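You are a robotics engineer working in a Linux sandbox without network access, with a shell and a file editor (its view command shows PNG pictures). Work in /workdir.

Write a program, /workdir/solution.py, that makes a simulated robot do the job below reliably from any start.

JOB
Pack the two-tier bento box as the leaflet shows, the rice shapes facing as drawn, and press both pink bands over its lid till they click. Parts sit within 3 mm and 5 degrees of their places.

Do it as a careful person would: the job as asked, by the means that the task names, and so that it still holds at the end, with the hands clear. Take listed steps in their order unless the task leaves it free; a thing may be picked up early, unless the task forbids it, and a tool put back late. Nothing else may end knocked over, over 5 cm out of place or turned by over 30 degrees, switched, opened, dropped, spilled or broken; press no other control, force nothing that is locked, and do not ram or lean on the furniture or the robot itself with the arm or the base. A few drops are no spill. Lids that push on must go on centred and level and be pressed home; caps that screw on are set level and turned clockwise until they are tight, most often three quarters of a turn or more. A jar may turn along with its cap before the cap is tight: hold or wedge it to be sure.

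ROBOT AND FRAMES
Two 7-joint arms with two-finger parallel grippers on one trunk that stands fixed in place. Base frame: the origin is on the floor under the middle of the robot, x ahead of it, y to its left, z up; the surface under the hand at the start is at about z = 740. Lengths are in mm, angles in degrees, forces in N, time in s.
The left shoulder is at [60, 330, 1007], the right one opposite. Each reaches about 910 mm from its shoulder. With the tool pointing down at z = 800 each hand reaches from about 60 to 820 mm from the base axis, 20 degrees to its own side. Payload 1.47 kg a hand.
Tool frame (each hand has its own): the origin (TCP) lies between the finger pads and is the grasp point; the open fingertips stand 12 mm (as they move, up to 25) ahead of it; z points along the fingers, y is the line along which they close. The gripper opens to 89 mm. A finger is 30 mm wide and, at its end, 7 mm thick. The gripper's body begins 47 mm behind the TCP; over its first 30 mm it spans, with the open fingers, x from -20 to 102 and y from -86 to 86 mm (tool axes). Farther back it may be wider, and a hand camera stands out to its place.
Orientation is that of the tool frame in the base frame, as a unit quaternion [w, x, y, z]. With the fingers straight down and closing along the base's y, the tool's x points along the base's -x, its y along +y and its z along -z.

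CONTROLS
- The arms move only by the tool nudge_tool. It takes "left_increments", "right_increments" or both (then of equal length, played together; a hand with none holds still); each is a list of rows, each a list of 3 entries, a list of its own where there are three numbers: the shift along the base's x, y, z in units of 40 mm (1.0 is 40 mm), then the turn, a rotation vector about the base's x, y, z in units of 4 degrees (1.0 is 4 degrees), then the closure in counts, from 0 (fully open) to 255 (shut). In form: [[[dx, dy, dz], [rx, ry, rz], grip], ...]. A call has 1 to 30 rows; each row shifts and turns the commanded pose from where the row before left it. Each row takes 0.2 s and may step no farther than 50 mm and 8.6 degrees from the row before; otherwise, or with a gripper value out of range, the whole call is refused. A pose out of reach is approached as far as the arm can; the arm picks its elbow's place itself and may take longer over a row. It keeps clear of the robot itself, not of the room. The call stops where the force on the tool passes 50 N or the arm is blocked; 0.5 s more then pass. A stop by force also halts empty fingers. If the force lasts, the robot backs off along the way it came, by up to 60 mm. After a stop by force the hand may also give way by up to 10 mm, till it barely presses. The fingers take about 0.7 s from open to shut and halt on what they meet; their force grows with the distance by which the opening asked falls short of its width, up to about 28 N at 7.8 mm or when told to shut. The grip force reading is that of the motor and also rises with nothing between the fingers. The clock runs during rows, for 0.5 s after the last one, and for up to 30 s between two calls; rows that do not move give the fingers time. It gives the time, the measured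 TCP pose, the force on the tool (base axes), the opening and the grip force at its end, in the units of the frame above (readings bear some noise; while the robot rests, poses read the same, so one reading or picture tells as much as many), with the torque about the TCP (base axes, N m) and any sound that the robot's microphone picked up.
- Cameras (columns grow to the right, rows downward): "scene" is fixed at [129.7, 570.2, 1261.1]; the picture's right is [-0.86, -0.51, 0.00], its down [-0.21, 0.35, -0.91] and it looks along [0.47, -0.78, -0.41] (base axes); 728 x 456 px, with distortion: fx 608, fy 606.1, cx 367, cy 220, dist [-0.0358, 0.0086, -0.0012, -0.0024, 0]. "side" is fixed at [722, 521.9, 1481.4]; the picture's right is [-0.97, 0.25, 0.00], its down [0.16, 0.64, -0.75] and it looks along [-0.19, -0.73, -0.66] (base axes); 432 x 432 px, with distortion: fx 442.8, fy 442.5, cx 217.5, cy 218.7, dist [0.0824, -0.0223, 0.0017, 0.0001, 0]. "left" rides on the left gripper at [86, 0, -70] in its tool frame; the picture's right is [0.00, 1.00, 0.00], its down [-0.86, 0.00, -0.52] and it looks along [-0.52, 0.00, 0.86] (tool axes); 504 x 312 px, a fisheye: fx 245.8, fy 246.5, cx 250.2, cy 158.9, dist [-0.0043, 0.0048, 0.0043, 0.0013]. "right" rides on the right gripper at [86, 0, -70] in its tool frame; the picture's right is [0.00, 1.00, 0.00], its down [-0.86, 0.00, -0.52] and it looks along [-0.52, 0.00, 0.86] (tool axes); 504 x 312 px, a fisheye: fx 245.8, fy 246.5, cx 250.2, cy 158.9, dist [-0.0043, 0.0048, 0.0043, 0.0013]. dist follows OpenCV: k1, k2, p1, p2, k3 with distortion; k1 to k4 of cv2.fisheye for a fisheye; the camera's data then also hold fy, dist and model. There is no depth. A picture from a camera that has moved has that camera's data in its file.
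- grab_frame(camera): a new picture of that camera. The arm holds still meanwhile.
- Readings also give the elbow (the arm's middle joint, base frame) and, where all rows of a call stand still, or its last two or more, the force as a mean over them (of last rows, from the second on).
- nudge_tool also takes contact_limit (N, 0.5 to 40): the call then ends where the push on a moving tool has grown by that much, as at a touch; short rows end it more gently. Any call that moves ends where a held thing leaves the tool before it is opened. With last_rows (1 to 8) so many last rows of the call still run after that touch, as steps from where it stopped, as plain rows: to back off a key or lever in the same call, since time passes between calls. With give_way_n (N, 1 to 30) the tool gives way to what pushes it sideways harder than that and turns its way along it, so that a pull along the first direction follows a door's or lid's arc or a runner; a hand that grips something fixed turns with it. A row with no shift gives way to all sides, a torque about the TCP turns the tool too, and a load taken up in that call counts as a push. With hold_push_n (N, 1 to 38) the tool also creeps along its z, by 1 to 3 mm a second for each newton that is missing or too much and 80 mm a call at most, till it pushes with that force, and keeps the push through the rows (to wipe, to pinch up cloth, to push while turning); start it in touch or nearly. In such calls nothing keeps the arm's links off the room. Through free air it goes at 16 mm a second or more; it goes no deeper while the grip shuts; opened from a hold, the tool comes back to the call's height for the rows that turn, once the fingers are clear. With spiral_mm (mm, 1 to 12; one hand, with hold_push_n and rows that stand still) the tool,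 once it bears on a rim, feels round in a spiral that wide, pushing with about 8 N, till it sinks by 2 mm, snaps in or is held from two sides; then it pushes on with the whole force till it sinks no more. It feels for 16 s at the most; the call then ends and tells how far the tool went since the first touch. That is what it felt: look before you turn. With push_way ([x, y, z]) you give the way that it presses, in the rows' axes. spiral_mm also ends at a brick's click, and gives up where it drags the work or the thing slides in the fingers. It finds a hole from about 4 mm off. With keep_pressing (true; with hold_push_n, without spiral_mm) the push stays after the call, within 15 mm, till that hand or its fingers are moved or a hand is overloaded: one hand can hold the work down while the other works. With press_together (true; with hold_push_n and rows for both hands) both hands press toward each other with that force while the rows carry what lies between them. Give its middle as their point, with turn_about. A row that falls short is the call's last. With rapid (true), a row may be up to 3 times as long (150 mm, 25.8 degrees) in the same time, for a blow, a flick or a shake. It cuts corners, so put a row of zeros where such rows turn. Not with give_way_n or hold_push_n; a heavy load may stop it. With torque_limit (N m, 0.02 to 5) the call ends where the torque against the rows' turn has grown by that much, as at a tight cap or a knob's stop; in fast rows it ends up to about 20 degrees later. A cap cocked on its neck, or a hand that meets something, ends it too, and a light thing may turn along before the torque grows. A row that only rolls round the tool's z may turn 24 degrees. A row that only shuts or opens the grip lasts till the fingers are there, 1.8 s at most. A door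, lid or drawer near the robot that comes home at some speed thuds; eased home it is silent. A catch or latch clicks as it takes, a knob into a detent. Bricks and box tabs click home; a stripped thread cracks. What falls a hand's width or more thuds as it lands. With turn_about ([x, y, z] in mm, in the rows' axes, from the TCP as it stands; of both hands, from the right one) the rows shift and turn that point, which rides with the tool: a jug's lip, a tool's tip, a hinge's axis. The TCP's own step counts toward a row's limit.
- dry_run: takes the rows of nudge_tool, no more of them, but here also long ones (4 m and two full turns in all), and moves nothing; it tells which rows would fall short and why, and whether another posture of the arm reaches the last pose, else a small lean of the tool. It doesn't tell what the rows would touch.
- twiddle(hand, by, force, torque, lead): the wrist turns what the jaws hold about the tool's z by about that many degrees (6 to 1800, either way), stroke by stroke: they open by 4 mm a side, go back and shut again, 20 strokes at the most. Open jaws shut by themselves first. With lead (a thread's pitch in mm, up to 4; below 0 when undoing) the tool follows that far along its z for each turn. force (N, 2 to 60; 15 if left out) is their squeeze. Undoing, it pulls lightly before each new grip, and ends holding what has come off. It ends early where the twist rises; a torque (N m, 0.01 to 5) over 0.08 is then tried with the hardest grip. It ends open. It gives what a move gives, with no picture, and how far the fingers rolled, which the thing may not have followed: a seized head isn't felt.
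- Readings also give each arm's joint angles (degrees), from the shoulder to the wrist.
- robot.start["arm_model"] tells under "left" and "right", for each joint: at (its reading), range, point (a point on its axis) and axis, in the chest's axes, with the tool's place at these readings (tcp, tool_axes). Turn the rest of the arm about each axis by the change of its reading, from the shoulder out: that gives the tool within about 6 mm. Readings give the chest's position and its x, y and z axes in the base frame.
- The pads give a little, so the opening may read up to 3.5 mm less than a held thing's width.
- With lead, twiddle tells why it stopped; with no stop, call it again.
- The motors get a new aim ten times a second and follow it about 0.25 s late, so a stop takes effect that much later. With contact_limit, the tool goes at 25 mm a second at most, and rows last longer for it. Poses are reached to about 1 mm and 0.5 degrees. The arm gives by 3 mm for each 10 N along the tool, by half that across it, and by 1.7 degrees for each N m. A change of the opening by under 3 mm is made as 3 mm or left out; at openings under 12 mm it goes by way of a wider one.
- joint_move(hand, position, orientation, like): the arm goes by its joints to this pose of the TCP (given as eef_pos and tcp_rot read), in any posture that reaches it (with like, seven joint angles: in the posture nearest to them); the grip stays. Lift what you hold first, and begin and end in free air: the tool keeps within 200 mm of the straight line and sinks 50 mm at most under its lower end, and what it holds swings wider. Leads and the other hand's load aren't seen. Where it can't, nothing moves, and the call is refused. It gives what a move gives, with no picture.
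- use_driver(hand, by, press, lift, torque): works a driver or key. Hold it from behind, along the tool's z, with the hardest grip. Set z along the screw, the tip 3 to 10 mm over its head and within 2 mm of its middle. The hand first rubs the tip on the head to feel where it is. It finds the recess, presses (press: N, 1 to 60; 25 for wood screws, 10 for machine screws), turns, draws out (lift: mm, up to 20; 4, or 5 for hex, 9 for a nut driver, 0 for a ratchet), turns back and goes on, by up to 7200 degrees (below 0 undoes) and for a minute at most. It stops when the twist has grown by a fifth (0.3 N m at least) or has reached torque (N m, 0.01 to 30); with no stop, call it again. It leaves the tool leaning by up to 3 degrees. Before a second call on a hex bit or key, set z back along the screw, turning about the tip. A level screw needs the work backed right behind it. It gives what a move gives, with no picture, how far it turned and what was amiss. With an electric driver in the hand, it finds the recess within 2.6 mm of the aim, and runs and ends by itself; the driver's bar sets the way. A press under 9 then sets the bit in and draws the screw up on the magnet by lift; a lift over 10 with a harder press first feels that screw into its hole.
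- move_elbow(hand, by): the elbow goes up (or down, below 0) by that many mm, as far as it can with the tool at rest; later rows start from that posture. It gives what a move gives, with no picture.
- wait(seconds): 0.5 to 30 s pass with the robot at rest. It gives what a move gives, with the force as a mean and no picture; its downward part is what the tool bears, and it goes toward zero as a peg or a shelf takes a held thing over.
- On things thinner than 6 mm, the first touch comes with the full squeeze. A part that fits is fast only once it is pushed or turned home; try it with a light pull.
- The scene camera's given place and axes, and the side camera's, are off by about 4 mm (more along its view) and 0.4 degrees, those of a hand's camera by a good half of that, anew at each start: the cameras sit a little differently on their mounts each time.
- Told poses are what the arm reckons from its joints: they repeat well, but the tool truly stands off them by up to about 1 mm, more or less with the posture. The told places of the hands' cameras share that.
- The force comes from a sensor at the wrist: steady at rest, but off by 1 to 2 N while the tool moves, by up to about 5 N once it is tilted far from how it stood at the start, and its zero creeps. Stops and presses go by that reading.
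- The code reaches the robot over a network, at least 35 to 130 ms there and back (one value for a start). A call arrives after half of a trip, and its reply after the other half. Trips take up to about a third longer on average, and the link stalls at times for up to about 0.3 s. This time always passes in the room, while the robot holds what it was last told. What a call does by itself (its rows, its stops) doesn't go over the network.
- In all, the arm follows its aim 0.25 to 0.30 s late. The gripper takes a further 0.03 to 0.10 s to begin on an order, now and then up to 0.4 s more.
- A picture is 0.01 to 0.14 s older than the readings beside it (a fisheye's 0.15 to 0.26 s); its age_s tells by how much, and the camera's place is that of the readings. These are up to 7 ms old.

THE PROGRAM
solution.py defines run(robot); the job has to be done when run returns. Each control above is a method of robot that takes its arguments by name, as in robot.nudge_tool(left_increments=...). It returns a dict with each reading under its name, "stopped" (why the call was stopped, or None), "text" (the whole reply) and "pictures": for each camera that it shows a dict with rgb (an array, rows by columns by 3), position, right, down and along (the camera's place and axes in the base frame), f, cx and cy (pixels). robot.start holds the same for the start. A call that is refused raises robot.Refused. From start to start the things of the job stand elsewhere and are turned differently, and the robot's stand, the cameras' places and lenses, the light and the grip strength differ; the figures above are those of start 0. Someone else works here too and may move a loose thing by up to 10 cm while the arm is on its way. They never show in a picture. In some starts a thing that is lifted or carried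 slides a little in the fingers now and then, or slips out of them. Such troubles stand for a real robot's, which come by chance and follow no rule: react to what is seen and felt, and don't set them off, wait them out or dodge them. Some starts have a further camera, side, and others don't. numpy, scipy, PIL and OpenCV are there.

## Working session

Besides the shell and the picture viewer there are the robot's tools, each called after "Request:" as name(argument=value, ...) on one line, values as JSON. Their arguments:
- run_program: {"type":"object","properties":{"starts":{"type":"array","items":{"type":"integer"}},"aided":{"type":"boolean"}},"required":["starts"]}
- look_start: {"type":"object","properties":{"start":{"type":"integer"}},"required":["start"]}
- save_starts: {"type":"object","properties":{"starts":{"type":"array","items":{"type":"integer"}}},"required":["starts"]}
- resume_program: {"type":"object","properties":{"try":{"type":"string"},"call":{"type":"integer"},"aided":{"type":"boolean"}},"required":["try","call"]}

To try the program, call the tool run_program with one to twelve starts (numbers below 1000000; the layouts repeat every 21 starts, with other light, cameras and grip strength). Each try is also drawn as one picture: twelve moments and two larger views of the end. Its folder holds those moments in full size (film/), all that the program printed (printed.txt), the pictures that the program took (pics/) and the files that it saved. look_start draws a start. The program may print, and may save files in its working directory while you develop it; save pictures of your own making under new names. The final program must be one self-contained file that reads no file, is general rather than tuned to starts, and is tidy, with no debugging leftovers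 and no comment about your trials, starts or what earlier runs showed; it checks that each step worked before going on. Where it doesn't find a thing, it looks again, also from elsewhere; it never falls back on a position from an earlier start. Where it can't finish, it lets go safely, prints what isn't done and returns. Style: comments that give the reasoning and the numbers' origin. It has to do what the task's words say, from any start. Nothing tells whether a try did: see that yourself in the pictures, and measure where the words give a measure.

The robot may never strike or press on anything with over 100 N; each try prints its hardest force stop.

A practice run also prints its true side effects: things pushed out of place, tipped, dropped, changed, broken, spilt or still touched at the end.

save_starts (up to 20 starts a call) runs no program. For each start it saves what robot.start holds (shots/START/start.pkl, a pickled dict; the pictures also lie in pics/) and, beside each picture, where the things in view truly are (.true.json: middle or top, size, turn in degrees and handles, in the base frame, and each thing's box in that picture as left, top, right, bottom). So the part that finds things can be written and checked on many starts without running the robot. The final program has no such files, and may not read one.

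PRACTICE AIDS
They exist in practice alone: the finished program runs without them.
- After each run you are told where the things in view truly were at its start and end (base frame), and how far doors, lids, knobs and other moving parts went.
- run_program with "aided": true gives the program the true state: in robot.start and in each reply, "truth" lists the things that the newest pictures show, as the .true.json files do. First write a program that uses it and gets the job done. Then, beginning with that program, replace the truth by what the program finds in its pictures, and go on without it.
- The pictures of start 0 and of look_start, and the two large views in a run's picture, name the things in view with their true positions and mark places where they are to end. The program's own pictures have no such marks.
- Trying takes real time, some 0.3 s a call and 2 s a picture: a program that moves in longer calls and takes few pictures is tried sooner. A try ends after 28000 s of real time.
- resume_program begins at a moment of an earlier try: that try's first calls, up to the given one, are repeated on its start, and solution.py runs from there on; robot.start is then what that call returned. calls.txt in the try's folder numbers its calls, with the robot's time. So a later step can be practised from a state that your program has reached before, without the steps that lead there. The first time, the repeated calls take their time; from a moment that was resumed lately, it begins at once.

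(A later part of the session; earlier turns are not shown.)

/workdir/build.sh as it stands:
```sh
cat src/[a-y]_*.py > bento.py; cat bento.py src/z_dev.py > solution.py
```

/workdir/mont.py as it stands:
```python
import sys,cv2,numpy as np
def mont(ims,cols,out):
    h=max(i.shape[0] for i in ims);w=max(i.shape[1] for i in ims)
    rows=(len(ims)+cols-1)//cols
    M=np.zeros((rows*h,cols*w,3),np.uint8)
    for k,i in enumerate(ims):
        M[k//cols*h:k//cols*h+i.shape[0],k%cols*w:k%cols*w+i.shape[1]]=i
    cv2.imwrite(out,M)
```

```bash
cd /workdir && sed -n 275,442p src/g_job.py
```

```text
        thing = self.hand.load
        if thing and self.hand.lost_load():
            step = next((step for step, cup in CUP_OF.items() if step.kind == thing.kind and cup in self.done),
                        self.plan.step)
            self.hand.load, thing.fallen, thing.unseated = None, True, thing.kind in FEEL
            thing.traces = [thing.traces[0] if len(thing.traces) > 1 else thing.pose, thing.traces[-1]]
            within = 120 if thing.kind in BALLS else 0 if thing.kind in SLICES else 15
            if step and np.linalg.norm((thing.traces[0] - self.place_of(step))[:2, 3]) < within:
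                self.note_packed(step, thing)
            else:
                thing.pose, thing.missing = self.world.set_down(thing, thing.traces[0])[-1], True
            self.hand.open(self.plan.jaws.loose)
            raise Setback(f'the {thing.kind} has slipped out')

    def let_go(self):
        hand = self.hand
        hand.release(self.plan.jaws.loose)
        # A finger that held a band by a leg has the bar over it.
        if self.plan.thing.kind == 'band' and tilt_of(hand.aim @ DOWN) > 30:
            hand.go(hand.aim @ shift(z=-30), 5)
        hand.go(backed_off(hand.aim, 15), 5)
        hand.go(backed_off(hand.aim, HOVER - 15))

    def stands(self, thing, near, yaws=range(0, 360, 45)):
        """Poses for letting a thing go on clear parts of the table, with their costs. Food rights
        itself from a tilt of 15 degrees, which spares the hand that much of a steep lean. One grasp
        turns a thing by a quarter at most, and by less in a tight or far place, so it may have to be
        laid down on the way, at a cost of 100 for each quarter turn that is left."""
        tilts = [(np.eye(4), 0)]
        if tilt_of(thing.pose) > 50:
            tilts += [(side, 100) for side in thing.shape.sides]
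        if thing.kind in FOOD:
            tilts += [(turn(x=15) @ tilt, cost + 2 + cost / 50) for tilt, cost in tilts]
            tilts += [(turn(*lean), 2) for lean in ((0, 15), (0, -15), (-15, 0))]
        if tilt_of(thing.pose) > 130:
            tilts.append((OVER, 200))
        places = self.world.clear_places(thing, near, turn(z=yaws[0]))
        level = TABLE + (1 if thing.kind in FOOD else -.5)
        return [(shift(x, y, level - carry(tilt, thing.shape.corners)[:, 2].min()) @ turn(z=yaw) @ tilt, cost + more)
                for tilt, more in tilts for x, y, cost in places for yaw in yaws]

    def stand_for_load(self, near, otherwise):
        """One of the stands that the hand reaches with its load as it holds it."""
        hand = self.hand
        stands = self.stands(hand.load, near, [yaw_of(hand.tool @ hand.held)])
        return next((goal for goal, _ in stands if hand.posture(goal @ inverse(hand.held))), otherwise)

    def put_down(self, goal):
        hand, thing = self.hand, self.hand.load
        self.plan.offers += 1
        hand.travel(shift(z=30) @ goal @ inverse(hand.held), then=goal @ inverse(hand.held))
        self.check_load()
        hand.move(goal @ inverse(hand.held), 4, contact_limit=4)
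        self.let_go()
        thing.pose = self.world.at_rest(thing, thing.pose)

    def resume_carry(self):
        """After a setback, what was being set aside goes on to its place. What has twice failed to
        get anywhere may have shifted in the jaws, so it is put back and taken otherwise. A divider
        would then miss the rack too, and goes onto the open table."""
        hand, plan = self.hand, self.plan
        if hand.load and plan.offers >= 2:
            plan.thing.tried = [plan]
            divider = hand.load.kind == 'divider'
            self.put_down(self.stand_for_load(plan.origin[:2, 3], plan.origin) if divider else plan.origin)
        elif hand.load and plan.step is None:
            self.put_down(plan.goal)

    def set_aside(self, thing, goals, packed=()):
        """Carries a thing to one of its stands, if possible to one from which the next grasp gets it
        on: nearer to upright, or to one of the packed poses. Returns whether there was a way."""
        plans = []
        while goals and len(plans) < 6 and (plan := plan_carry(self.hand_costs(), thing, goals, False)):
            goal, cost = goals[plan.choice]
            there, lies = Thing(thing.kind, self.world.at_rest(thing, goal)), tilt_of(goal) > 50
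            onward = [other for other in goals if other[1] < cost - 50] if lies else packed
            with self.world.without([thing]):
                if not onward or plan_carry(self.hand_costs(), there, onward, not lies):
                    plans.insert(0, plan)
                    break
            # What lies has to point another way; what stands needs another place.
            plans.append(plan)
            goals = [other for other in goals
                     if (angle_between(other[0][:3, 2], goal[:3, 2]) if lies else distance(other[0], goal)) > 30]
        if plans:
            self.take(plans[0])
            self.put_down(plans[0].goal)
        return bool(plans)

    def make_room(self, thing, goals, packing):
        """Sets aside the neighbour that is most in the way of taking a thing."""
        near = [other for other in self.loose() if other is not thing and other.kind != 'divider'
                and distance(other.pose, thing.pose) < other.shape.radius + 150]
        with self.world.without(near):
            plan = near and plan_carry(self.hand_costs(), thing, goals, packing)
        if not plan:
            return False
        tool = thing.pose @ inverse(plan.held)
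        fixed = [other for other in self.world.things if other not in near]

        def gap(other):
            with self.world.without(fixed + [third for third in near if third is not other]):
                return min(plan.hand.gap(backed_off(tool, by), plan.jaws.wide) for by in (0, 30))

        other = min(near, key=gap)
        self.locate(other)
        return self.set_aside(other, self.stands(other, (other.middle + 120 * unit(other.middle - thing.middle))[:2]))

    def recover(self):
        """Brings the hand back into free air after a setback, with its load if it still has it."""
        hand = self.hand
        hand.call('wait', seconds=.5)
        hand.aim = hand.tool
        ways_out = itertools.takewhile(hand.is_near, [backed_off(hand.tool, by) for by in range(20, 121, 20)])
        hand.move(max([hand.tool, *ways_out], key=hand.gap), 7)
        self.check_load()

    def persist(self, action, *arguments):
        """Has several goes at something."""
        for attempt in range(14):
            try:
                if attempt:
                    self.recover()
                return action(*arguments)
            except Setback as setback:
                reason = setback
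        raise reason

    # ------------------------------------------------------------------------------- packing

    def suits(self, pose):
        """Whether each part could be put into the box at a pose, with the bands still standing by."""
        holders = {'box': pose}
        with self.world.without([thing for thing in self.loose() if thing.kind != 'band']):
            for step in STEPS:
                holders[step.kind] = holders[step.holder] @ shift(*step.place)
                ways = itertools.product(self.hands, releases(step), GRASPS[step.kind])
                if not any(difficulty(hand, holders[step.holder] @ release @ grasp.pose, *grasp.jaws[2:], None, 0) < 12
                           for hand, release, grasp in ways if grasp.packs):
                    return False
        return True

    def bring_box(self):
        """Where the box stands at first, only one arm may reach it, and tall parts are near."""
        box, = self.world.of('box')
        self.resume_carry()
        while distance(box.pose, shift(*WORKPLACE, TABLE)) > 30:
            self.locate(box)
            box.pose = facing(box.pose)
            stands = [(pose, cost if self.suits(pose) else cost + 30)
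                      for pose, cost in self.stands(box, WORKPLACE, [-90])]
            if self.set_aside(box, stands):
                break
            if not self.make_room(box, stands, False):
                raise Setback('no hand can take the box')
        box.pose, self.stack = facing(box.pose), [box]
        self.measure_stack(box, self.picture_of(box.middle, 220))

    def fetch(self, step, holder):
        """Gets a part into a hand in such a way that it can be packed. Where its place allows no
        such grip, food is first stood elsewhere; for other parts room is made."""
        thing = min((thing for thing in self.loose() if thing.kind == step.kind),
                    key=lambda thing: (thing.passed_over, not thing.fallen, distance(thing.pose, holder.pose)))
        goals, aside = [(holder.pose @ pose, 0) for pose in releases(step)], holder.middle[:2] + ASIDE
        for _ in range(5):
            self.locate(thing)
            upright, off = tilt_of(thing.pose) < 5, inverse(self.place_of(step)) @ thing.pose
            # What has fallen near to its place only has to be slid there.
```

```bash
cd /workdir && cat src/f_grasps.py
```

```text
# --------------------------------------------------------------------------------------- grasps

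# Openings: on the way in, where the pads touch, as asked for to hold, and to let go. Hard parts
# get the full grip. Food gives by 1 to 2 N a millimetre and dents from 7 N on, so it is squeezed
# by 2 to 3 mm.
Jaws = namedtuple('Jaws', 'wide width grip loose')
# pose: the tool in the thing's frame. packs: whether the thing can be put in its place with it.
Grasp = namedtuple('Grasp', 'pose jaws cost packs')
# The hand stands this far off before it takes a thing and after it has let go.
HOVER = 55.0
# The fingers point down by at least this much: leaning by over 63 degrees, the wrist is among the parts.
STEEPEST = -.45


def grasps(tip, ways, jaws, leans, packs=True, eases=((0, 0),), cost=0.0):
    """Grasps with the fingertips at a point of the thing. Way 0 closes along its y. The hand may
    lean about the closing line, a lean over 0 raising the camera. An ease moves the tips aside
    and up."""
    back = -tip_ahead(jaws.width)
    return [Grasp(shift(*tip) @ turn(z=way) @ shift(z=up) @ turn(y=lean) @ DOWN @ shift(aside, 0, back),
                  jaws, cost + (lean / 30) ** 2 + abs(aside) / 7 + up / 4, packs)
            for way in ways for lean in leans for aside, up in eases]


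def fetching(tip, ways, jaws, ups=(0, 4, 8), cost=0.0):
    """Grasps for getting a thing out of a tight or far place, onto the open table."""
    return grasps(tip, ways, jaws, (0, -15, 15, -24, 24, -33, 33, -45, 45, 57), False,
                  list(itertools.product((0, -6, 6), ups)), cost)


def laid(side, lying):
    """Grasps that were given for a thing on its side, in the thing's own frame."""
    return [grasp._replace(pose=inverse(side) @ grasp.pose, packs=False) for grasp in lying]


def round_grasps(kind, level, jaws, ups):
    """Fetching grasps for a round part: as it stands, with the tips at a level, and as it lies,
    with the tips 6 mm under its axis."""
    side, = SHAPES[kind].sides
    lying = fetching(carry(side, (level + 4) * UP) - 6 * UP, (90, 270), jaws, (0, 2), cost=1)
    return fetching(level * UP, (0,), jaws, ups) + laid(side, lying)


def rice_grasps(kind):
    """A rice shape is packed with the pads at its front and back. Its sides are nowhere so
    slanted that the pads would slip, so it can be fetched any way round."""
    shape, result = SHAPES[kind], []
    for way in range(0, shape.repeat, 15):
        points = carry(turn(z=-way), shape.corners)
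        low, high = points[:, 1].min(), points[:, 1].max()
        # Along the pads, the contacts are where the two outermost parts face each other.
        ends = [points[np.abs(points[:, 1] - end) < .3, 0].mean() for end in (low, high)]
        tip = carry(turn(z=way), np.array([np.mean(ends), (low + high) / 2, 10]))
        jaws = Jaws(*high - low + np.array([13, 0, -2.2, 6.4]))
        result += fetching(tip, (way,), jaws, cost=abs(ends[0] - ends[1]) / 15)
        if way == 0:
            result += grasps(tip, (0, 180), jaws, (0, -15, 15))
    return result


def lying_grasps(kind):
    """Grasps from above for a slice that lies where the hand cannot lean: by its flat faces, and
    by its widest part if it is a rice shape."""
    shape, result = SHAPES[kind], []
    for side, way in itertools.product(shape.sides, (0, 90) if shape.repeat else (0,)):
        points = carry(turn(z=-way) @ side, shape.corners)
        low, high = points[:, 1].min(), points[:, 1].max()
        level = min(points[np.abs(points[:, 1] - end) < .3, 2].mean() for end in (low, high))
        tip = carry(turn(z=way), np.array([points[:, 0].mean(), (low + high) / 2, level - 4]))
        jaws = Jaws(*high - low + np.array([13, 0, -2.2, 6.4]))
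        result += laid(side, fetching(tip, (way, way + 180), jaws, (0, 3) if way else (0, 5, 10), cost=2))
    return result


def upturned(kind, standing):
    """A part's fetching grasps, for when it is upside down."""
    return laid(SHAPES[kind].upside_down, [grasp for grasp in standing if not grasp.packs])


def wall_grasps(rim, side=1):
    """The box or the tier is pinched by the middle of a wall, 15 mm deep."""
    jaws, leans = Jaws(22, 4, 0, 14), (0, -15, 15, -25, 25)
    return (grasps((0, 46 * side, rim - 15), (0, 180), jaws, leans)
            + grasps((85 * side, 0, rim - 15), (90, 270), jaws, leans, cost=.5))


def flat_grasps(level, way, jaws, leans):
    """Grasps of a divider that lies flat, with the fingers' lower corners so far from its foot."""
    corners = [carry(turn(z=way) @ turn(y=lean), np.array([15.5, 0, 0])) for lean in leans]
    return [grasp for lean, corner in zip(leans, corners)
            for grasp in laid(FLAT, grasps((level, 0, -2) - corner, (way,), jaws, (lean,)))]


def ball_grasps(chord, width):
    """Only when a ball is held above its middle do the fingers fit into the tier."""
    return (grasps((0, 0, 16.5), (0,), Jaws(38, width - 2, chord, chord + 3.2), (0,))
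            + fetching((0, 0, 8), (0,), Jaws(38, width, width - 2.5, 34), (0, 2)))


GRASPS = {
    'box': wall_grasps(45) + wall_grasps(45, -1),
    'tier': wall_grasps(51),
    'lid': grasps((0, 0, 25), (90,), Jaws(66, 48, 0, 58), (0, -15, 15, -25, 25, -35, 35))
    + grasps((0, 0, 25), (0,), Jaws(32, 14, 0, 24), (0, -15, 15, -25, 25)),
    # The tips must not stand out under the band's 8 mm bar, or they would land on the lid. One
    # that lies is taken by a leg, so far from the bar that the leaning finger passes over it.
    'band': grasps((0, 0, 95), (90,), Jaws(40, 22, 0, 28), (0,))
    + fetching((0, 0, 90), (90,), Jaws(40, 22, 0, 32), (0,))
    + [grasp for y in (-51, 51)
       for grasp in laid(FLAT, grasps((56, y, 3), (0, 180), Jaws(24, 4, 0, 16), (0, 20, -33, 33, 42)))],
    # A divider that lies flat is taken by its ends, with the fingers' corners down on the table,
    # and stood up by leaning the hand over. Taken by its long edges, it can only be laid elsewhere.
    'divider': grasps((0, 0, 22), (90,), Jaws(17, 4, 0, 12), (0, -15, 15, -25, 25, -45, 45), eases=((0, 0), (0, 3)))
    + flat_grasps(25, 0, Jaws(OPEN, 87, 0, OPEN), (52, 56))
    + flat_grasps(16.5, 90, Jaws(45, 33, 0, 42), (0, 20, 45)),
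    'heart': rice_grasps('heart'),
    'triangle': rice_grasps('triangle'),
    # There is no room for fingers beside a cup in the tier, so it is packed from within: the
    # leaning fingers dip one corner in and spread.
    'cup': grasps((0, 0, 14), (0,), Jaws(14, 21.5, 24, 14), (36, 49), eases=((15, 0),), cost=-3)
    + round_grasps('cup', 11, Jaws(52, 39, 37.5, 47), (0, 3)),
    'roll': grasps((0, 0, 19.5), (0,), Jaws(47, 35.3, 33, 37.5), (0,))
    + round_grasps('roll', 11, Jaws(47, 35.3, 33, 42), (0, 4, 8)),
    'pot': grasps((0, 0, 21), (0,), Jaws(42, 29.4, 27.5, 32), (0,))
    + round_grasps('pot', 16, Jaws(42, 29.4, 27.5, 36), (0, 4)),
    'fish cake': grasps((0, 0, 13), (0,), Jaws(46, 33.8, 31, 36), (0,))
    + round_grasps('fish cake', 8, Jaws(46, 33.8, 31, 41), (0, 3, 6)),
    'tomato': ball_grasps(21, 25.8),
    'meatball': ball_grasps(21.6, 26.4),
}
GRASPS.update({kind: GRASPS[kind] + upturned(kind, GRASPS[kind]) + lying_grasps(kind) for kind in SLICES})
GRASPS['cup'] += upturned('cup', fetching(11.5 * UP, (90, 270), Jaws(52, 34.5, 32.5, 46), (0,)))
GRASPS['pot'] += upturned('pot', fetching(18 * UP, (90, 270), Jaws(42, 26, 22.5, 36), (0, 4)))

# What the leaflet shows, in its order. Places are in the holder's frame: x along it to the
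# right, y to the back. The tier's compartments are too narrow for the fingers' outer bosses, so
# some food is let go from a small drop, or tilted with its inner edge down and the hand leaning
# away from the wall. A tilted part slides inward as it rights itself, so it is let go farther out.
# A cup follows the leaning fingers a little as they leave it.
Step = namedtuple('Step', 'kind holder place drop tilt aside', defaults=(1.0, 0, (0, 0)))
STEPS = [
    Step('divider', 'box', (-28.3, 0, 4), 0), Step('divider', 'box', (28.3, 0, 4), 0),
    Step('heart', 'box', (-57, 0, 4)), Step('triangle', 'box', (0, 0, 4)), Step('heart', 'box', (57, 0, 4)),
    Step('tier', 'box', (0, 0, 39), 0),
    Step('divider', 'tier', (-28.3, 0, 10), 0), Step('divider', 'tier', (28.3, 0, 10), 0),
    Step('cup', 'tier', (-57, 21.5, 10), aside=(-.7, .5)), Step('cup', 'tier', (-57, -21.5, 10), aside=(-.7, -.5)),
    Step('meatball', 'tier', (-56.7, 21.5, 14)), Step('tomato', 'tier', (-56.7, -21.5, 14)),
    Step('roll', 'tier', (0, 21.5, 10), 7.5), Step('roll', 'tier', (0, -21.5, 10), 7.5),
    Step('fish cake', 'tier', (57, -21, 10), 1, 20, (0, -2.7)), Step('pot', 'tier', (57, 21, 10), 3.5, 13, (0, .8)),
    Step('lid', 'tier', (0, 0, 45), 0),
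    Step('band', 'lid', (-55.3, 0, -74), 0), Step('band', 'lid', (55.3, 0, -74), 0),
]
TIER, = (step for step in STEPS if step.kind == 'tier')
CUP_OF = {step: STEPS[i - 2] for i, step in enumerate(STEPS) if step.kind in BALLS}
# Points on top of the hard parts at which the fingertips feel whether they are down.
FEEL = {'divider': [(0, -18, 33), (0, 18, 33)], 'tier': [(-72, -46, 51), (72, 46, 51)],
        'lid': [(-68, -32, 15), (68, 32, 15)], 'band': [(0, 0, 100)]}
# Ways of setting the shut fingertips on a point; only for want of room do they stand aside.
TOUCHES = [touch for aside in (0, -7, 7) for touch in
           grasps((0, 0, 0), range(0, 360, 90), Jaws(0, 0, 0, 0), (0,), eases=((aside, 0),), cost=abs(aside))]
# The jaws get into the compartment of the cups at an opening of 21 mm, with 2.6 mm to spare.
DIPS = grasps((0, 0, 16.5), (90, 270), Jaws(21, 21, 21, 21), (0,))


def releases(step):
    """The poses, in the holder's frame, at which a step's part may be let go."""
    x, y, z = step.place
    shape = SHAPES[step.kind]
    inner_edge = (x, y - np.sign(y) * shape.radius, z)
    pose = about(inner_edge, turn(x=np.sign(y) * step.tilt)) @ shift(x, y, z)
    pose = shift(*step.aside, step.drop) @ pose
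    return [pose @ turn(z=yaw) for yaw in range(0, 360, shape.repeat or (180 if step.tilt else 90))]


def difficulty(hand, tool, opening, closed, thing, tight):
    """What speaks against a hand coming in to a pose and closing there. The boxes round the hand are a little
    generous, so a gap of just under nothing may do, but under the tight one it costs much."""
    if tool[2, 2] > STEEPEST:
        return np.inf
    gap = 8.0
    for by, width in (0, opening), (0, closed), (12, opening), (30, opening), (HOVER, opening):
        gap = min(gap, hand.gap(backed_off(tool, by), width, thing, gap))
        if gap < -.7:
            return np.inf
    hemmed = all(any(hand.gap(shift(*by * way) @ backed_off(tool, HOVER), opening, thing, 8) < 8 for by in (35, 70))
                 for way in (UP, -tool[:3, 2]))
    low = hand.posture(tool)
    high = low and hand.posture(backed_off(tool, HOVER), low[0])
    cost = (8 - gap) / 4 + 3 * max(tight - gap, 0) + 3 * hemmed + tilt_of(tool @ DOWN) / 40
    return low[1] + cost if high else np.inf


class Carry:
    """How a hand takes a thing and where it lets it go. held: the thing in the tool's frame.
    choice: which of the goals it goes to. goal: the thing's pose on release, which may differ from
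    that by a symmetry. If it is packed: the step, and release, the goal in the holder's frame."""

    def __init__(self, hand, thing, jaws, held=None, choice=None, goal=None):
        self.hand, self.thing, self.jaws, self.held, self.choice, self.goal = hand, thing, jaws, held, choice, goal
        self.step = self.release = None
        # Where the thing came from, and how often it was offered to its place.
        self.origin, self.offers = None, 0


def is_like(held, other):
    """Whether two grips come from the same side, to 18 degrees, and close along the same line, to 37."""
    return held[2, :3] @ other[2, :3] > .95 and abs(held[1, :3] @ other[1, :3]) > .8


def plan_carry(hands, thing, goals, packing):
    """The easiest Carry to one of the goals, or None. hands and goals come with a cost each. A
    grip like one that has failed before costs more. For what has fallen into a tight place,
    the jaws may come in with only 2.5 mm to spare on each side."""
    best, lowest = None, np.inf
    usable = [grasp for grasp in GRASPS[thing.kind] if grasp.packs == packing or not (packing or thing.kind in FOOD)]
    usable += [grasp._replace(jaws=grasp.jaws._replace(wide=grasp.jaws.width + 5), cost=grasp.cost + 4)
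               for grasp in usable if thing.fallen and grasp.jaws.wide > grasp.jaws.width]
    ups, extras = np.array([goal[2] for goal, _ in goals]), np.array([extra for _, extra in goals], float)
    for grasp, (hand, cost) in itertools.product(sorted(usable, key=lambda grasp: grasp.cost), hands):
        cost, choices = cost + grasp.cost, np.flatnonzero(ups @ grasp.pose[:, 2] < STEEPEST)
        if cost + extras[choices].min(initial=np.inf) + 1 >= lowest:
            continue
        helds = [inverse(symmetry @ grasp.pose) for symmetry in thing.shape.symmetries]
        takes = [difficulty(hand, thing.pose @ inverse(held), *grasp.jaws[:2], thing, 2)
                 + 2 * sum(tried.hand is hand and is_like(tried.held, held) for tried in thing.tried)
                 for held in helds]
        cost, held, widest = cost + min(takes), helds[np.argmin(takes)], max(grasp.jaws.grip, grasp.jaws.loose)
        for choice in choices:
            tool, total = goals[choice][0] @ grasp.pose, cost + extras[choice]
            if total + tilt_of(tool @ DOWN) / 40 < lowest:
                total += difficulty(hand, tool, widest, grasp.jaws.width, thing, 0 if packing else 2)
                if total < lowest:
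                    best, lowest = Carry(hand, thing, grasp.jaws, held, choice, tool @ held), total
    return best
```

```bash
cd /workdir && cat src/b_shapes.py; OMP_NUM_THREADS=1 python rv.py 062_112 1 3 121 122 125
```

```text
# --------------------------------------------------------------------------------------- shapes
# Each part is a few convex pieces, with its origin in the middle of its foot. The sizes were
# measured on the parts with the hand cameras and the jaws.

def prism(circles, levels):
    """Corners of the hull of circles (x, y, radius), at levels (z, how far drawn in)."""
    angles = np.radians(np.arange(0, 360, 11.25))
    points = np.array([(x + max(r - inset, 0) * np.cos(a), y + max(r - inset, 0) * np.sin(a), z)
                       for x, y, r in circles for z, inset in levels for a in angles])
    flat = len(levels) == 1
    return points[ConvexHull(points[:, :2] if flat else points).vertices]


def slab(half_x, half_y, heights, round_by=0.0, x=0.0, y=0.0):
    corners = [(x + i * (half_x - round_by), y + j * (half_y - round_by), round_by)
               for i in (-1, 1) for j in (-1, 1)]
    return prism(corners, [(z, 0) for z in heights])


def lathe(profile):
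    """A body of revolution from its (radius, z) pairs."""
    return prism([(0, 0, 50)], [(z, 50 - r) for r, z in profile])


def ball(radius, middle):
    """A ball whose middle stands so high over its flat foot."""
    rise = np.linspace(np.arcsin(-middle / radius), np.pi / 2, 14)
    return lathe(zip(radius * np.cos(rise), middle + radius * np.sin(rise)))


def walls(foot, rim):
    """Floor and 4 mm walls of the box or the tier."""
    return ([slab(87, 48, (foot, foot + 4))]
            + [slab(2, 48, (foot, rim), x=85 * s) for s in (-1, 1)]
            + [slab(87, 2, (foot, rim), y=46 * s) for s in (-1, 1)])


def skin(corners, step):
    """Points about a step apart all over a convex piece."""
    points = [corners]
    for triangle in corners[ConvexHull(corners).simplices]:
        n = int(np.ptp(triangle, axis=0).max() * 1.5 / step) + 1
        i, j = np.triu_indices(n + 1)
        points.append(np.stack([i, j - i, n - j], 1) / n @ triangle)
    points = np.vstack(points)
    return points[np.unique(np.round(points / step), axis=0, return_index=True)[1]]


LYING, FLAT, OVER = turn(x=90), turn(y=90), turn(y=180)


class Shape:
    """looks: (colour, piece) pairs whose outlines show in a picture. solids: what is in the way.
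    section: the height at which the part is searched for. repeat: the turn after which it looks
    the same, 0 if it is round. sides: the turns that lay it on each side that it may fall on."""

    def __init__(self, looks, section, repeat, solids=None, sides=(), step=2.0):
        self.looks, self.section, self.repeat, self.sides = looks, section, repeat, sides
        self.solids = solids or [piece for _, piece in looks]
        self.bounds = np.array([(piece.min(0), piece.max(0)) for piece in self.solids])
        self.corners = np.vstack(self.solids)
        self.skin = np.vstack([skin(piece, step) for piece in self.solids])
        self.height = self.corners[:, 2].max()
        self.middle = np.array([0, 0, self.height / 2])
        self.radius = np.linalg.norm(self.corners[:, :2], axis=1).max()
        self.symmetries = [turn(z=yaw) for yaw in range(0, 360, repeat or 15)]
        self.upside_down = shift(z=self.height) @ OVER


RICE_LEVELS = [(0, 2.5), (1, .7), (3, 0), (23, 0), (25.2, .8), (26.2, 2.5)]
# The leaflet leans back by 30 degrees, and others stand in line with it. The origin is its
# lower right corner.
LEAFLETS = np.array([(x, y, z) for y in (0, 900) for x, z in ((0, 0), (150, 260), (170, 0))], float)

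SHAPES = {
    'leaflets': Shape([], 0, 360, [LEAFLETS], step=7),
    # The window sill, with its origin on the floor at the wall.
    'sill': Shape([], 0, 360, [slab(250, 31, (999, 1033), x=250, y=31)], step=7),
    'tray': Shape([('slate', slab(160, 87, (0, 9), 14))], 9, 180, step=4),
    'box': Shape([('red', slab(83.2, 45, (44,), 3))], 44, 180,
                 walls(0, 45) + [slab(11, 54, (1, 8), x=55 * s) for s in (-1, 1)]),
    'tier': Shape([('red', slab(83.2, 45, (50,), 3))], 50, 180, walls(6, 51) + [slab(82, 43, (0, 6))]),
    'lid': Shape([('red', slab(23.5, 6.7, (15, 36.3), 1.5)), ('lacquer', slab(87, 48, (11.5,), 6.5))], 30, 180,
                 [slab(24, 7, (14, 39)), slab(87, 48, (0, 15))]),
    'band': Shape([('pink', slab(11, 53, (92, 100)))]
                  + [('pink', slab(11, 2, (0, 92), y=51 * s)) for s in (-1, 1)], 96, 180, sides=[FLAT]),
    'divider': Shape([('green', slab(2, 43.5, (0, 33)))], 28, 180, sides=[FLAT]),
    'divider top': Shape([('light', slab(2, 43.5, (33,)))], 33, 180, [slab(2, 43.5, (0, 33))]),
    'rack': Shape([], 0, 180, [slab(85, 32, (0, 8)), slab(85, 32, (8, 17))]),
    # Two lobes and a tip; the tip points along -y.
    'heart': Shape([('rose', prism([(10.3 * s, 8.3, 12), (0, -15.7, 4.7)], RICE_LEVELS)) for s in (-1, 1)],
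                   16, 360, sides=[LYING @ turn(z=roll) for roll in (-50.6, 50.6, 180)]),
    # The origin is under its red dot, and one corner points along +y.
    'triangle': Shape([('white', prism([(-14.2, -8.2, 8.5), (14.2, -8.2, 8.5), (0, 16.4, 8.5)], RICE_LEVELS))],
                      16, 120, sides=[LYING]),
    # Against the table, the cup's pale rim hardly shows.
    'cup': Shape([('orange', lathe([(14.7, 0), (19.6, 20)]))], 15, 0, [lathe([(14.7, 0), (20.2, 20)])], [turn(x=75)]),
    'roll': Shape([('yellow', lathe([(16.5, 0), (17.6, 1.2), (17.6, 24.6), (16.5, 25.8)]))], 16, 0, sides=[LYING]),
    'pot': Shape([('blue', lathe([(14.7, 18), (14.7, 27), (13.7, 28)])), ('sauce', lathe([(12.5, 0), (12.5, 18)]))],
                 22, 0, sides=[turn(x=82)]),
    'fish cake': Shape([('white', lathe([(16, 0), (16.9, 1), (16.9, 19), (16, 20)]))], 15, 0, sides=[LYING]),
    'tomato': Shape([('tomato', ball(12.9, 12))], 13, 0),
    'meatball': Shape([('brown', ball(13.2, 12.3))], 13, 0),
}
# Against the tier's red lining only the cup's bright rim stands out.
PACKED_CUP = Shape([('rim', lathe([(20.2, 20)]))], 20, 0, SHAPES['cup'].solids)
# The box has a front, though it looks the same from behind. A divider is also the same upside down.
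SHAPES['box'].symmetries = [np.eye(4)]
SHAPES['divider'].symmetries += [shift(z=33) @ turn(x=180), shift(z=33) @ turn(y=180)]
BALLS = ('tomato', 'meatball')
# These have the same outline either way up.
SLICES = ('heart', 'triangle', 'roll', 'fish cake')
FOOD = ('cup', 'pot') + SLICES + BALLS


class Thing:
    def __init__(self, kind, pose):
        self.kind, self.shape, self.pose = kind, SHAPES[kind], pose
        self.score = 0.0
        # Pictures taken since it last moved.
        self.pictures = []
        # The carries that were begun on it where it stands.
        self.tried = []
        # How often no hand could take it, and how often it was found off its place in the box.
        self.passed_over = self.corrected = 0
        # Whether it was found in the same place twice running.
        self.steady = False
        # Whether it has gone missing, and the poses at which it may have left the hand.
        self.missing, self.traces = False, []
        # Whether it has ever fallen, so that it may be any way up and on top of anything.
        self.fallen = False
        # Whether it may not be down on its seat.
        self.unseated = False
        # What has been packed into it, by steps.
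        self.contents = {}
        self.skinned = None, None

    @property
    def skin(self):
        """Points all over it, and their lowest and highest coordinates."""
        if self.skinned[0] is not self.pose:
            points = carry(self.pose, self.shape.skin)
            self.skinned = self.pose, (points, points.min(0), points.max(0))
        return self.skinned[1]

    @property
    def middle(self):
        return carry(self.pose, self.shape.middle)


# ---------------------------------------------------------------------------------- the gripper

def tip_ahead(opening):
    """How far the fingertips stand ahead of the TCP: the fingers swing on 55 mm links."""
    return np.sqrt(55 ** 2 - (opening / 2 - 8.93) ** 2) - 29.94


@lru_cache(maxsize=None)
def hand_boxes(opening):
    """Low and high corners of boxes round the gripper, in the tool frame, as the other hand's
    camera shows it. The first eight are the fingers and their links."""
    pad, tip = opening / 2, tip_ahead(opening)
    finger = [((-15.5, pad, tip - 40), (15.5, pad + 7, tip)),
              ((-8, pad, tip - 42), (8, pad + 13.2, tip - 7.5)),
              ((-15, pad, tip - 64), (15, pad + 17, tip - 40)),
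              ((-8, pad, -90), (8, 55 + .36 * opening, tip - 50))]
    mirrored = [((x0, -y1, z0), (x1, -y0, z1)) for (x0, y0, z0), (x1, y1, z1) in finger]
    body = [((-25, -53, -100), (31, 53, -47)), ((-38, -55, -180), (38, 55, -100)),
            ((-40, -40, -303), (40, 40, -180)), ((-57, -17, -123), (-30, 17, -80))]
    camera = [((73, -15, -101), (112, 15, -63)), ((30, -6, -128), (85, 6, -85))]
    return np.array(finger + mirrored + body + camera)


def box_corners(boxes):
    pick = np.array(list(itertools.product((0, 1), repeat=3)))
    return boxes[:, pick, np.arange(3)]
```

View /workdir/v/a.png

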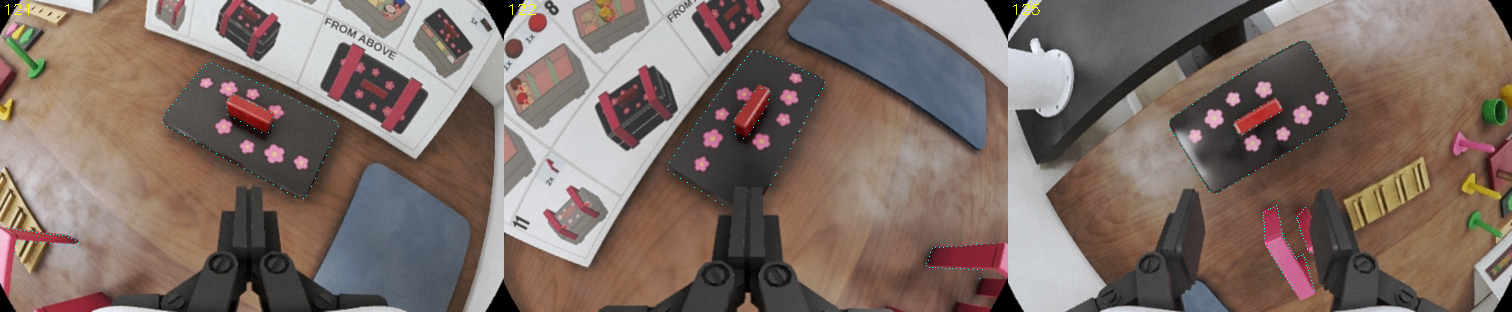

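```bash
cd /workdir && ls v | head -80; cat leaf.py | head -40; ls runs | tail -30
```

```text
a.png
b.png
c.png
l0.png
l1.png
m0.png
m1.png
m2.png
from cam import *
from mont import mont
import glob
from scipy.optimize import minimize
fs=sorted(glob.glob('runs/004_start0/pics/*right.png'))[1:]
C=[loadpic(f) for f in fs]
o=np.array([869,-17,742.]);u=np.array([856-869,-428+17,0.]);u/=np.linalg.norm(u)
def frame(x):
    a=np.radians(x[0]);n=np.array([-u[1],u[0],0]);n=n*np.sign(n[0])
    R=cv2.Rodrigues(np.array([0,0,np.radians(x[2])]))[0]
    return o+n*x[1],R@u,R@(n*np.sin(a)+np.array([0,0,1])*np.cos(a))
def rect(c,x,s=1,box=(0,0,410,300)):
    O,U,V=frame(x)
    return plane(c,O+U*box[0]+V*(300-box[1]),U/s,-V/s,int((box[2]-box[0])*s),int((box[3]-box[1])*s))
def cost(x):
    e=0
    for i,j,b in((1,2,(170,40,330,110)),(2,3,(90,40,250,110)),(7,8,(170,120,330,190)),(2,7,(170,60,330,120))):
        A=rect(C[i],x,1,b).astype(float).mean(2);B=rect(C[j],x,1,b).astype(float).mean(2)
        e-=np.corrcoef(cv2.GaussianBlur(A,(0,0),1).ravel(),cv2.GaussianBlur(B,(0,0),1).ravel())[0,1]
    return e
if __name__=='__main__':
    r=minimize(cost,[28,0,0],method='Nelder-Mead',options=dict(initial_simplex=[[28,0,0],[30,0,0],[28,6,0],[28,0,1]]));print(r.x,r.fun)
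    x=r.x
    mont([rect(C[i],x,8,b)[:,:,::-1] for i,b in((3,(85,35,175,115)),(2,(160,35,250,115)),(6,(10,115,100,195)),(6,(85,115,175,195)),(7,(160,115,250,195)),(8,(235,115,325,195)))],2,'v/a.png')
060_start93
060_start94
060_start95
060_start97
060_start98
060_start99
061_start100
061_start101
061_start102
061_start103
061_start104
061_start105
061_start106
061_start108
061_start109
061_start110
061_start95
061_start99
062_start111
062_start112
062_start113
062_start114
062_start115
062_start116
062_start117
062_start118
062_start119
062_start120
062_start128
062_start131
```

```bash
cd /workdir && sh build.sh && awk 'length>120' bento.py | head; df -h . | tail -1; du -sh runs
```

```text
/dev/vda        252G  7.3G   74G   9% /
5.5G	runs
```

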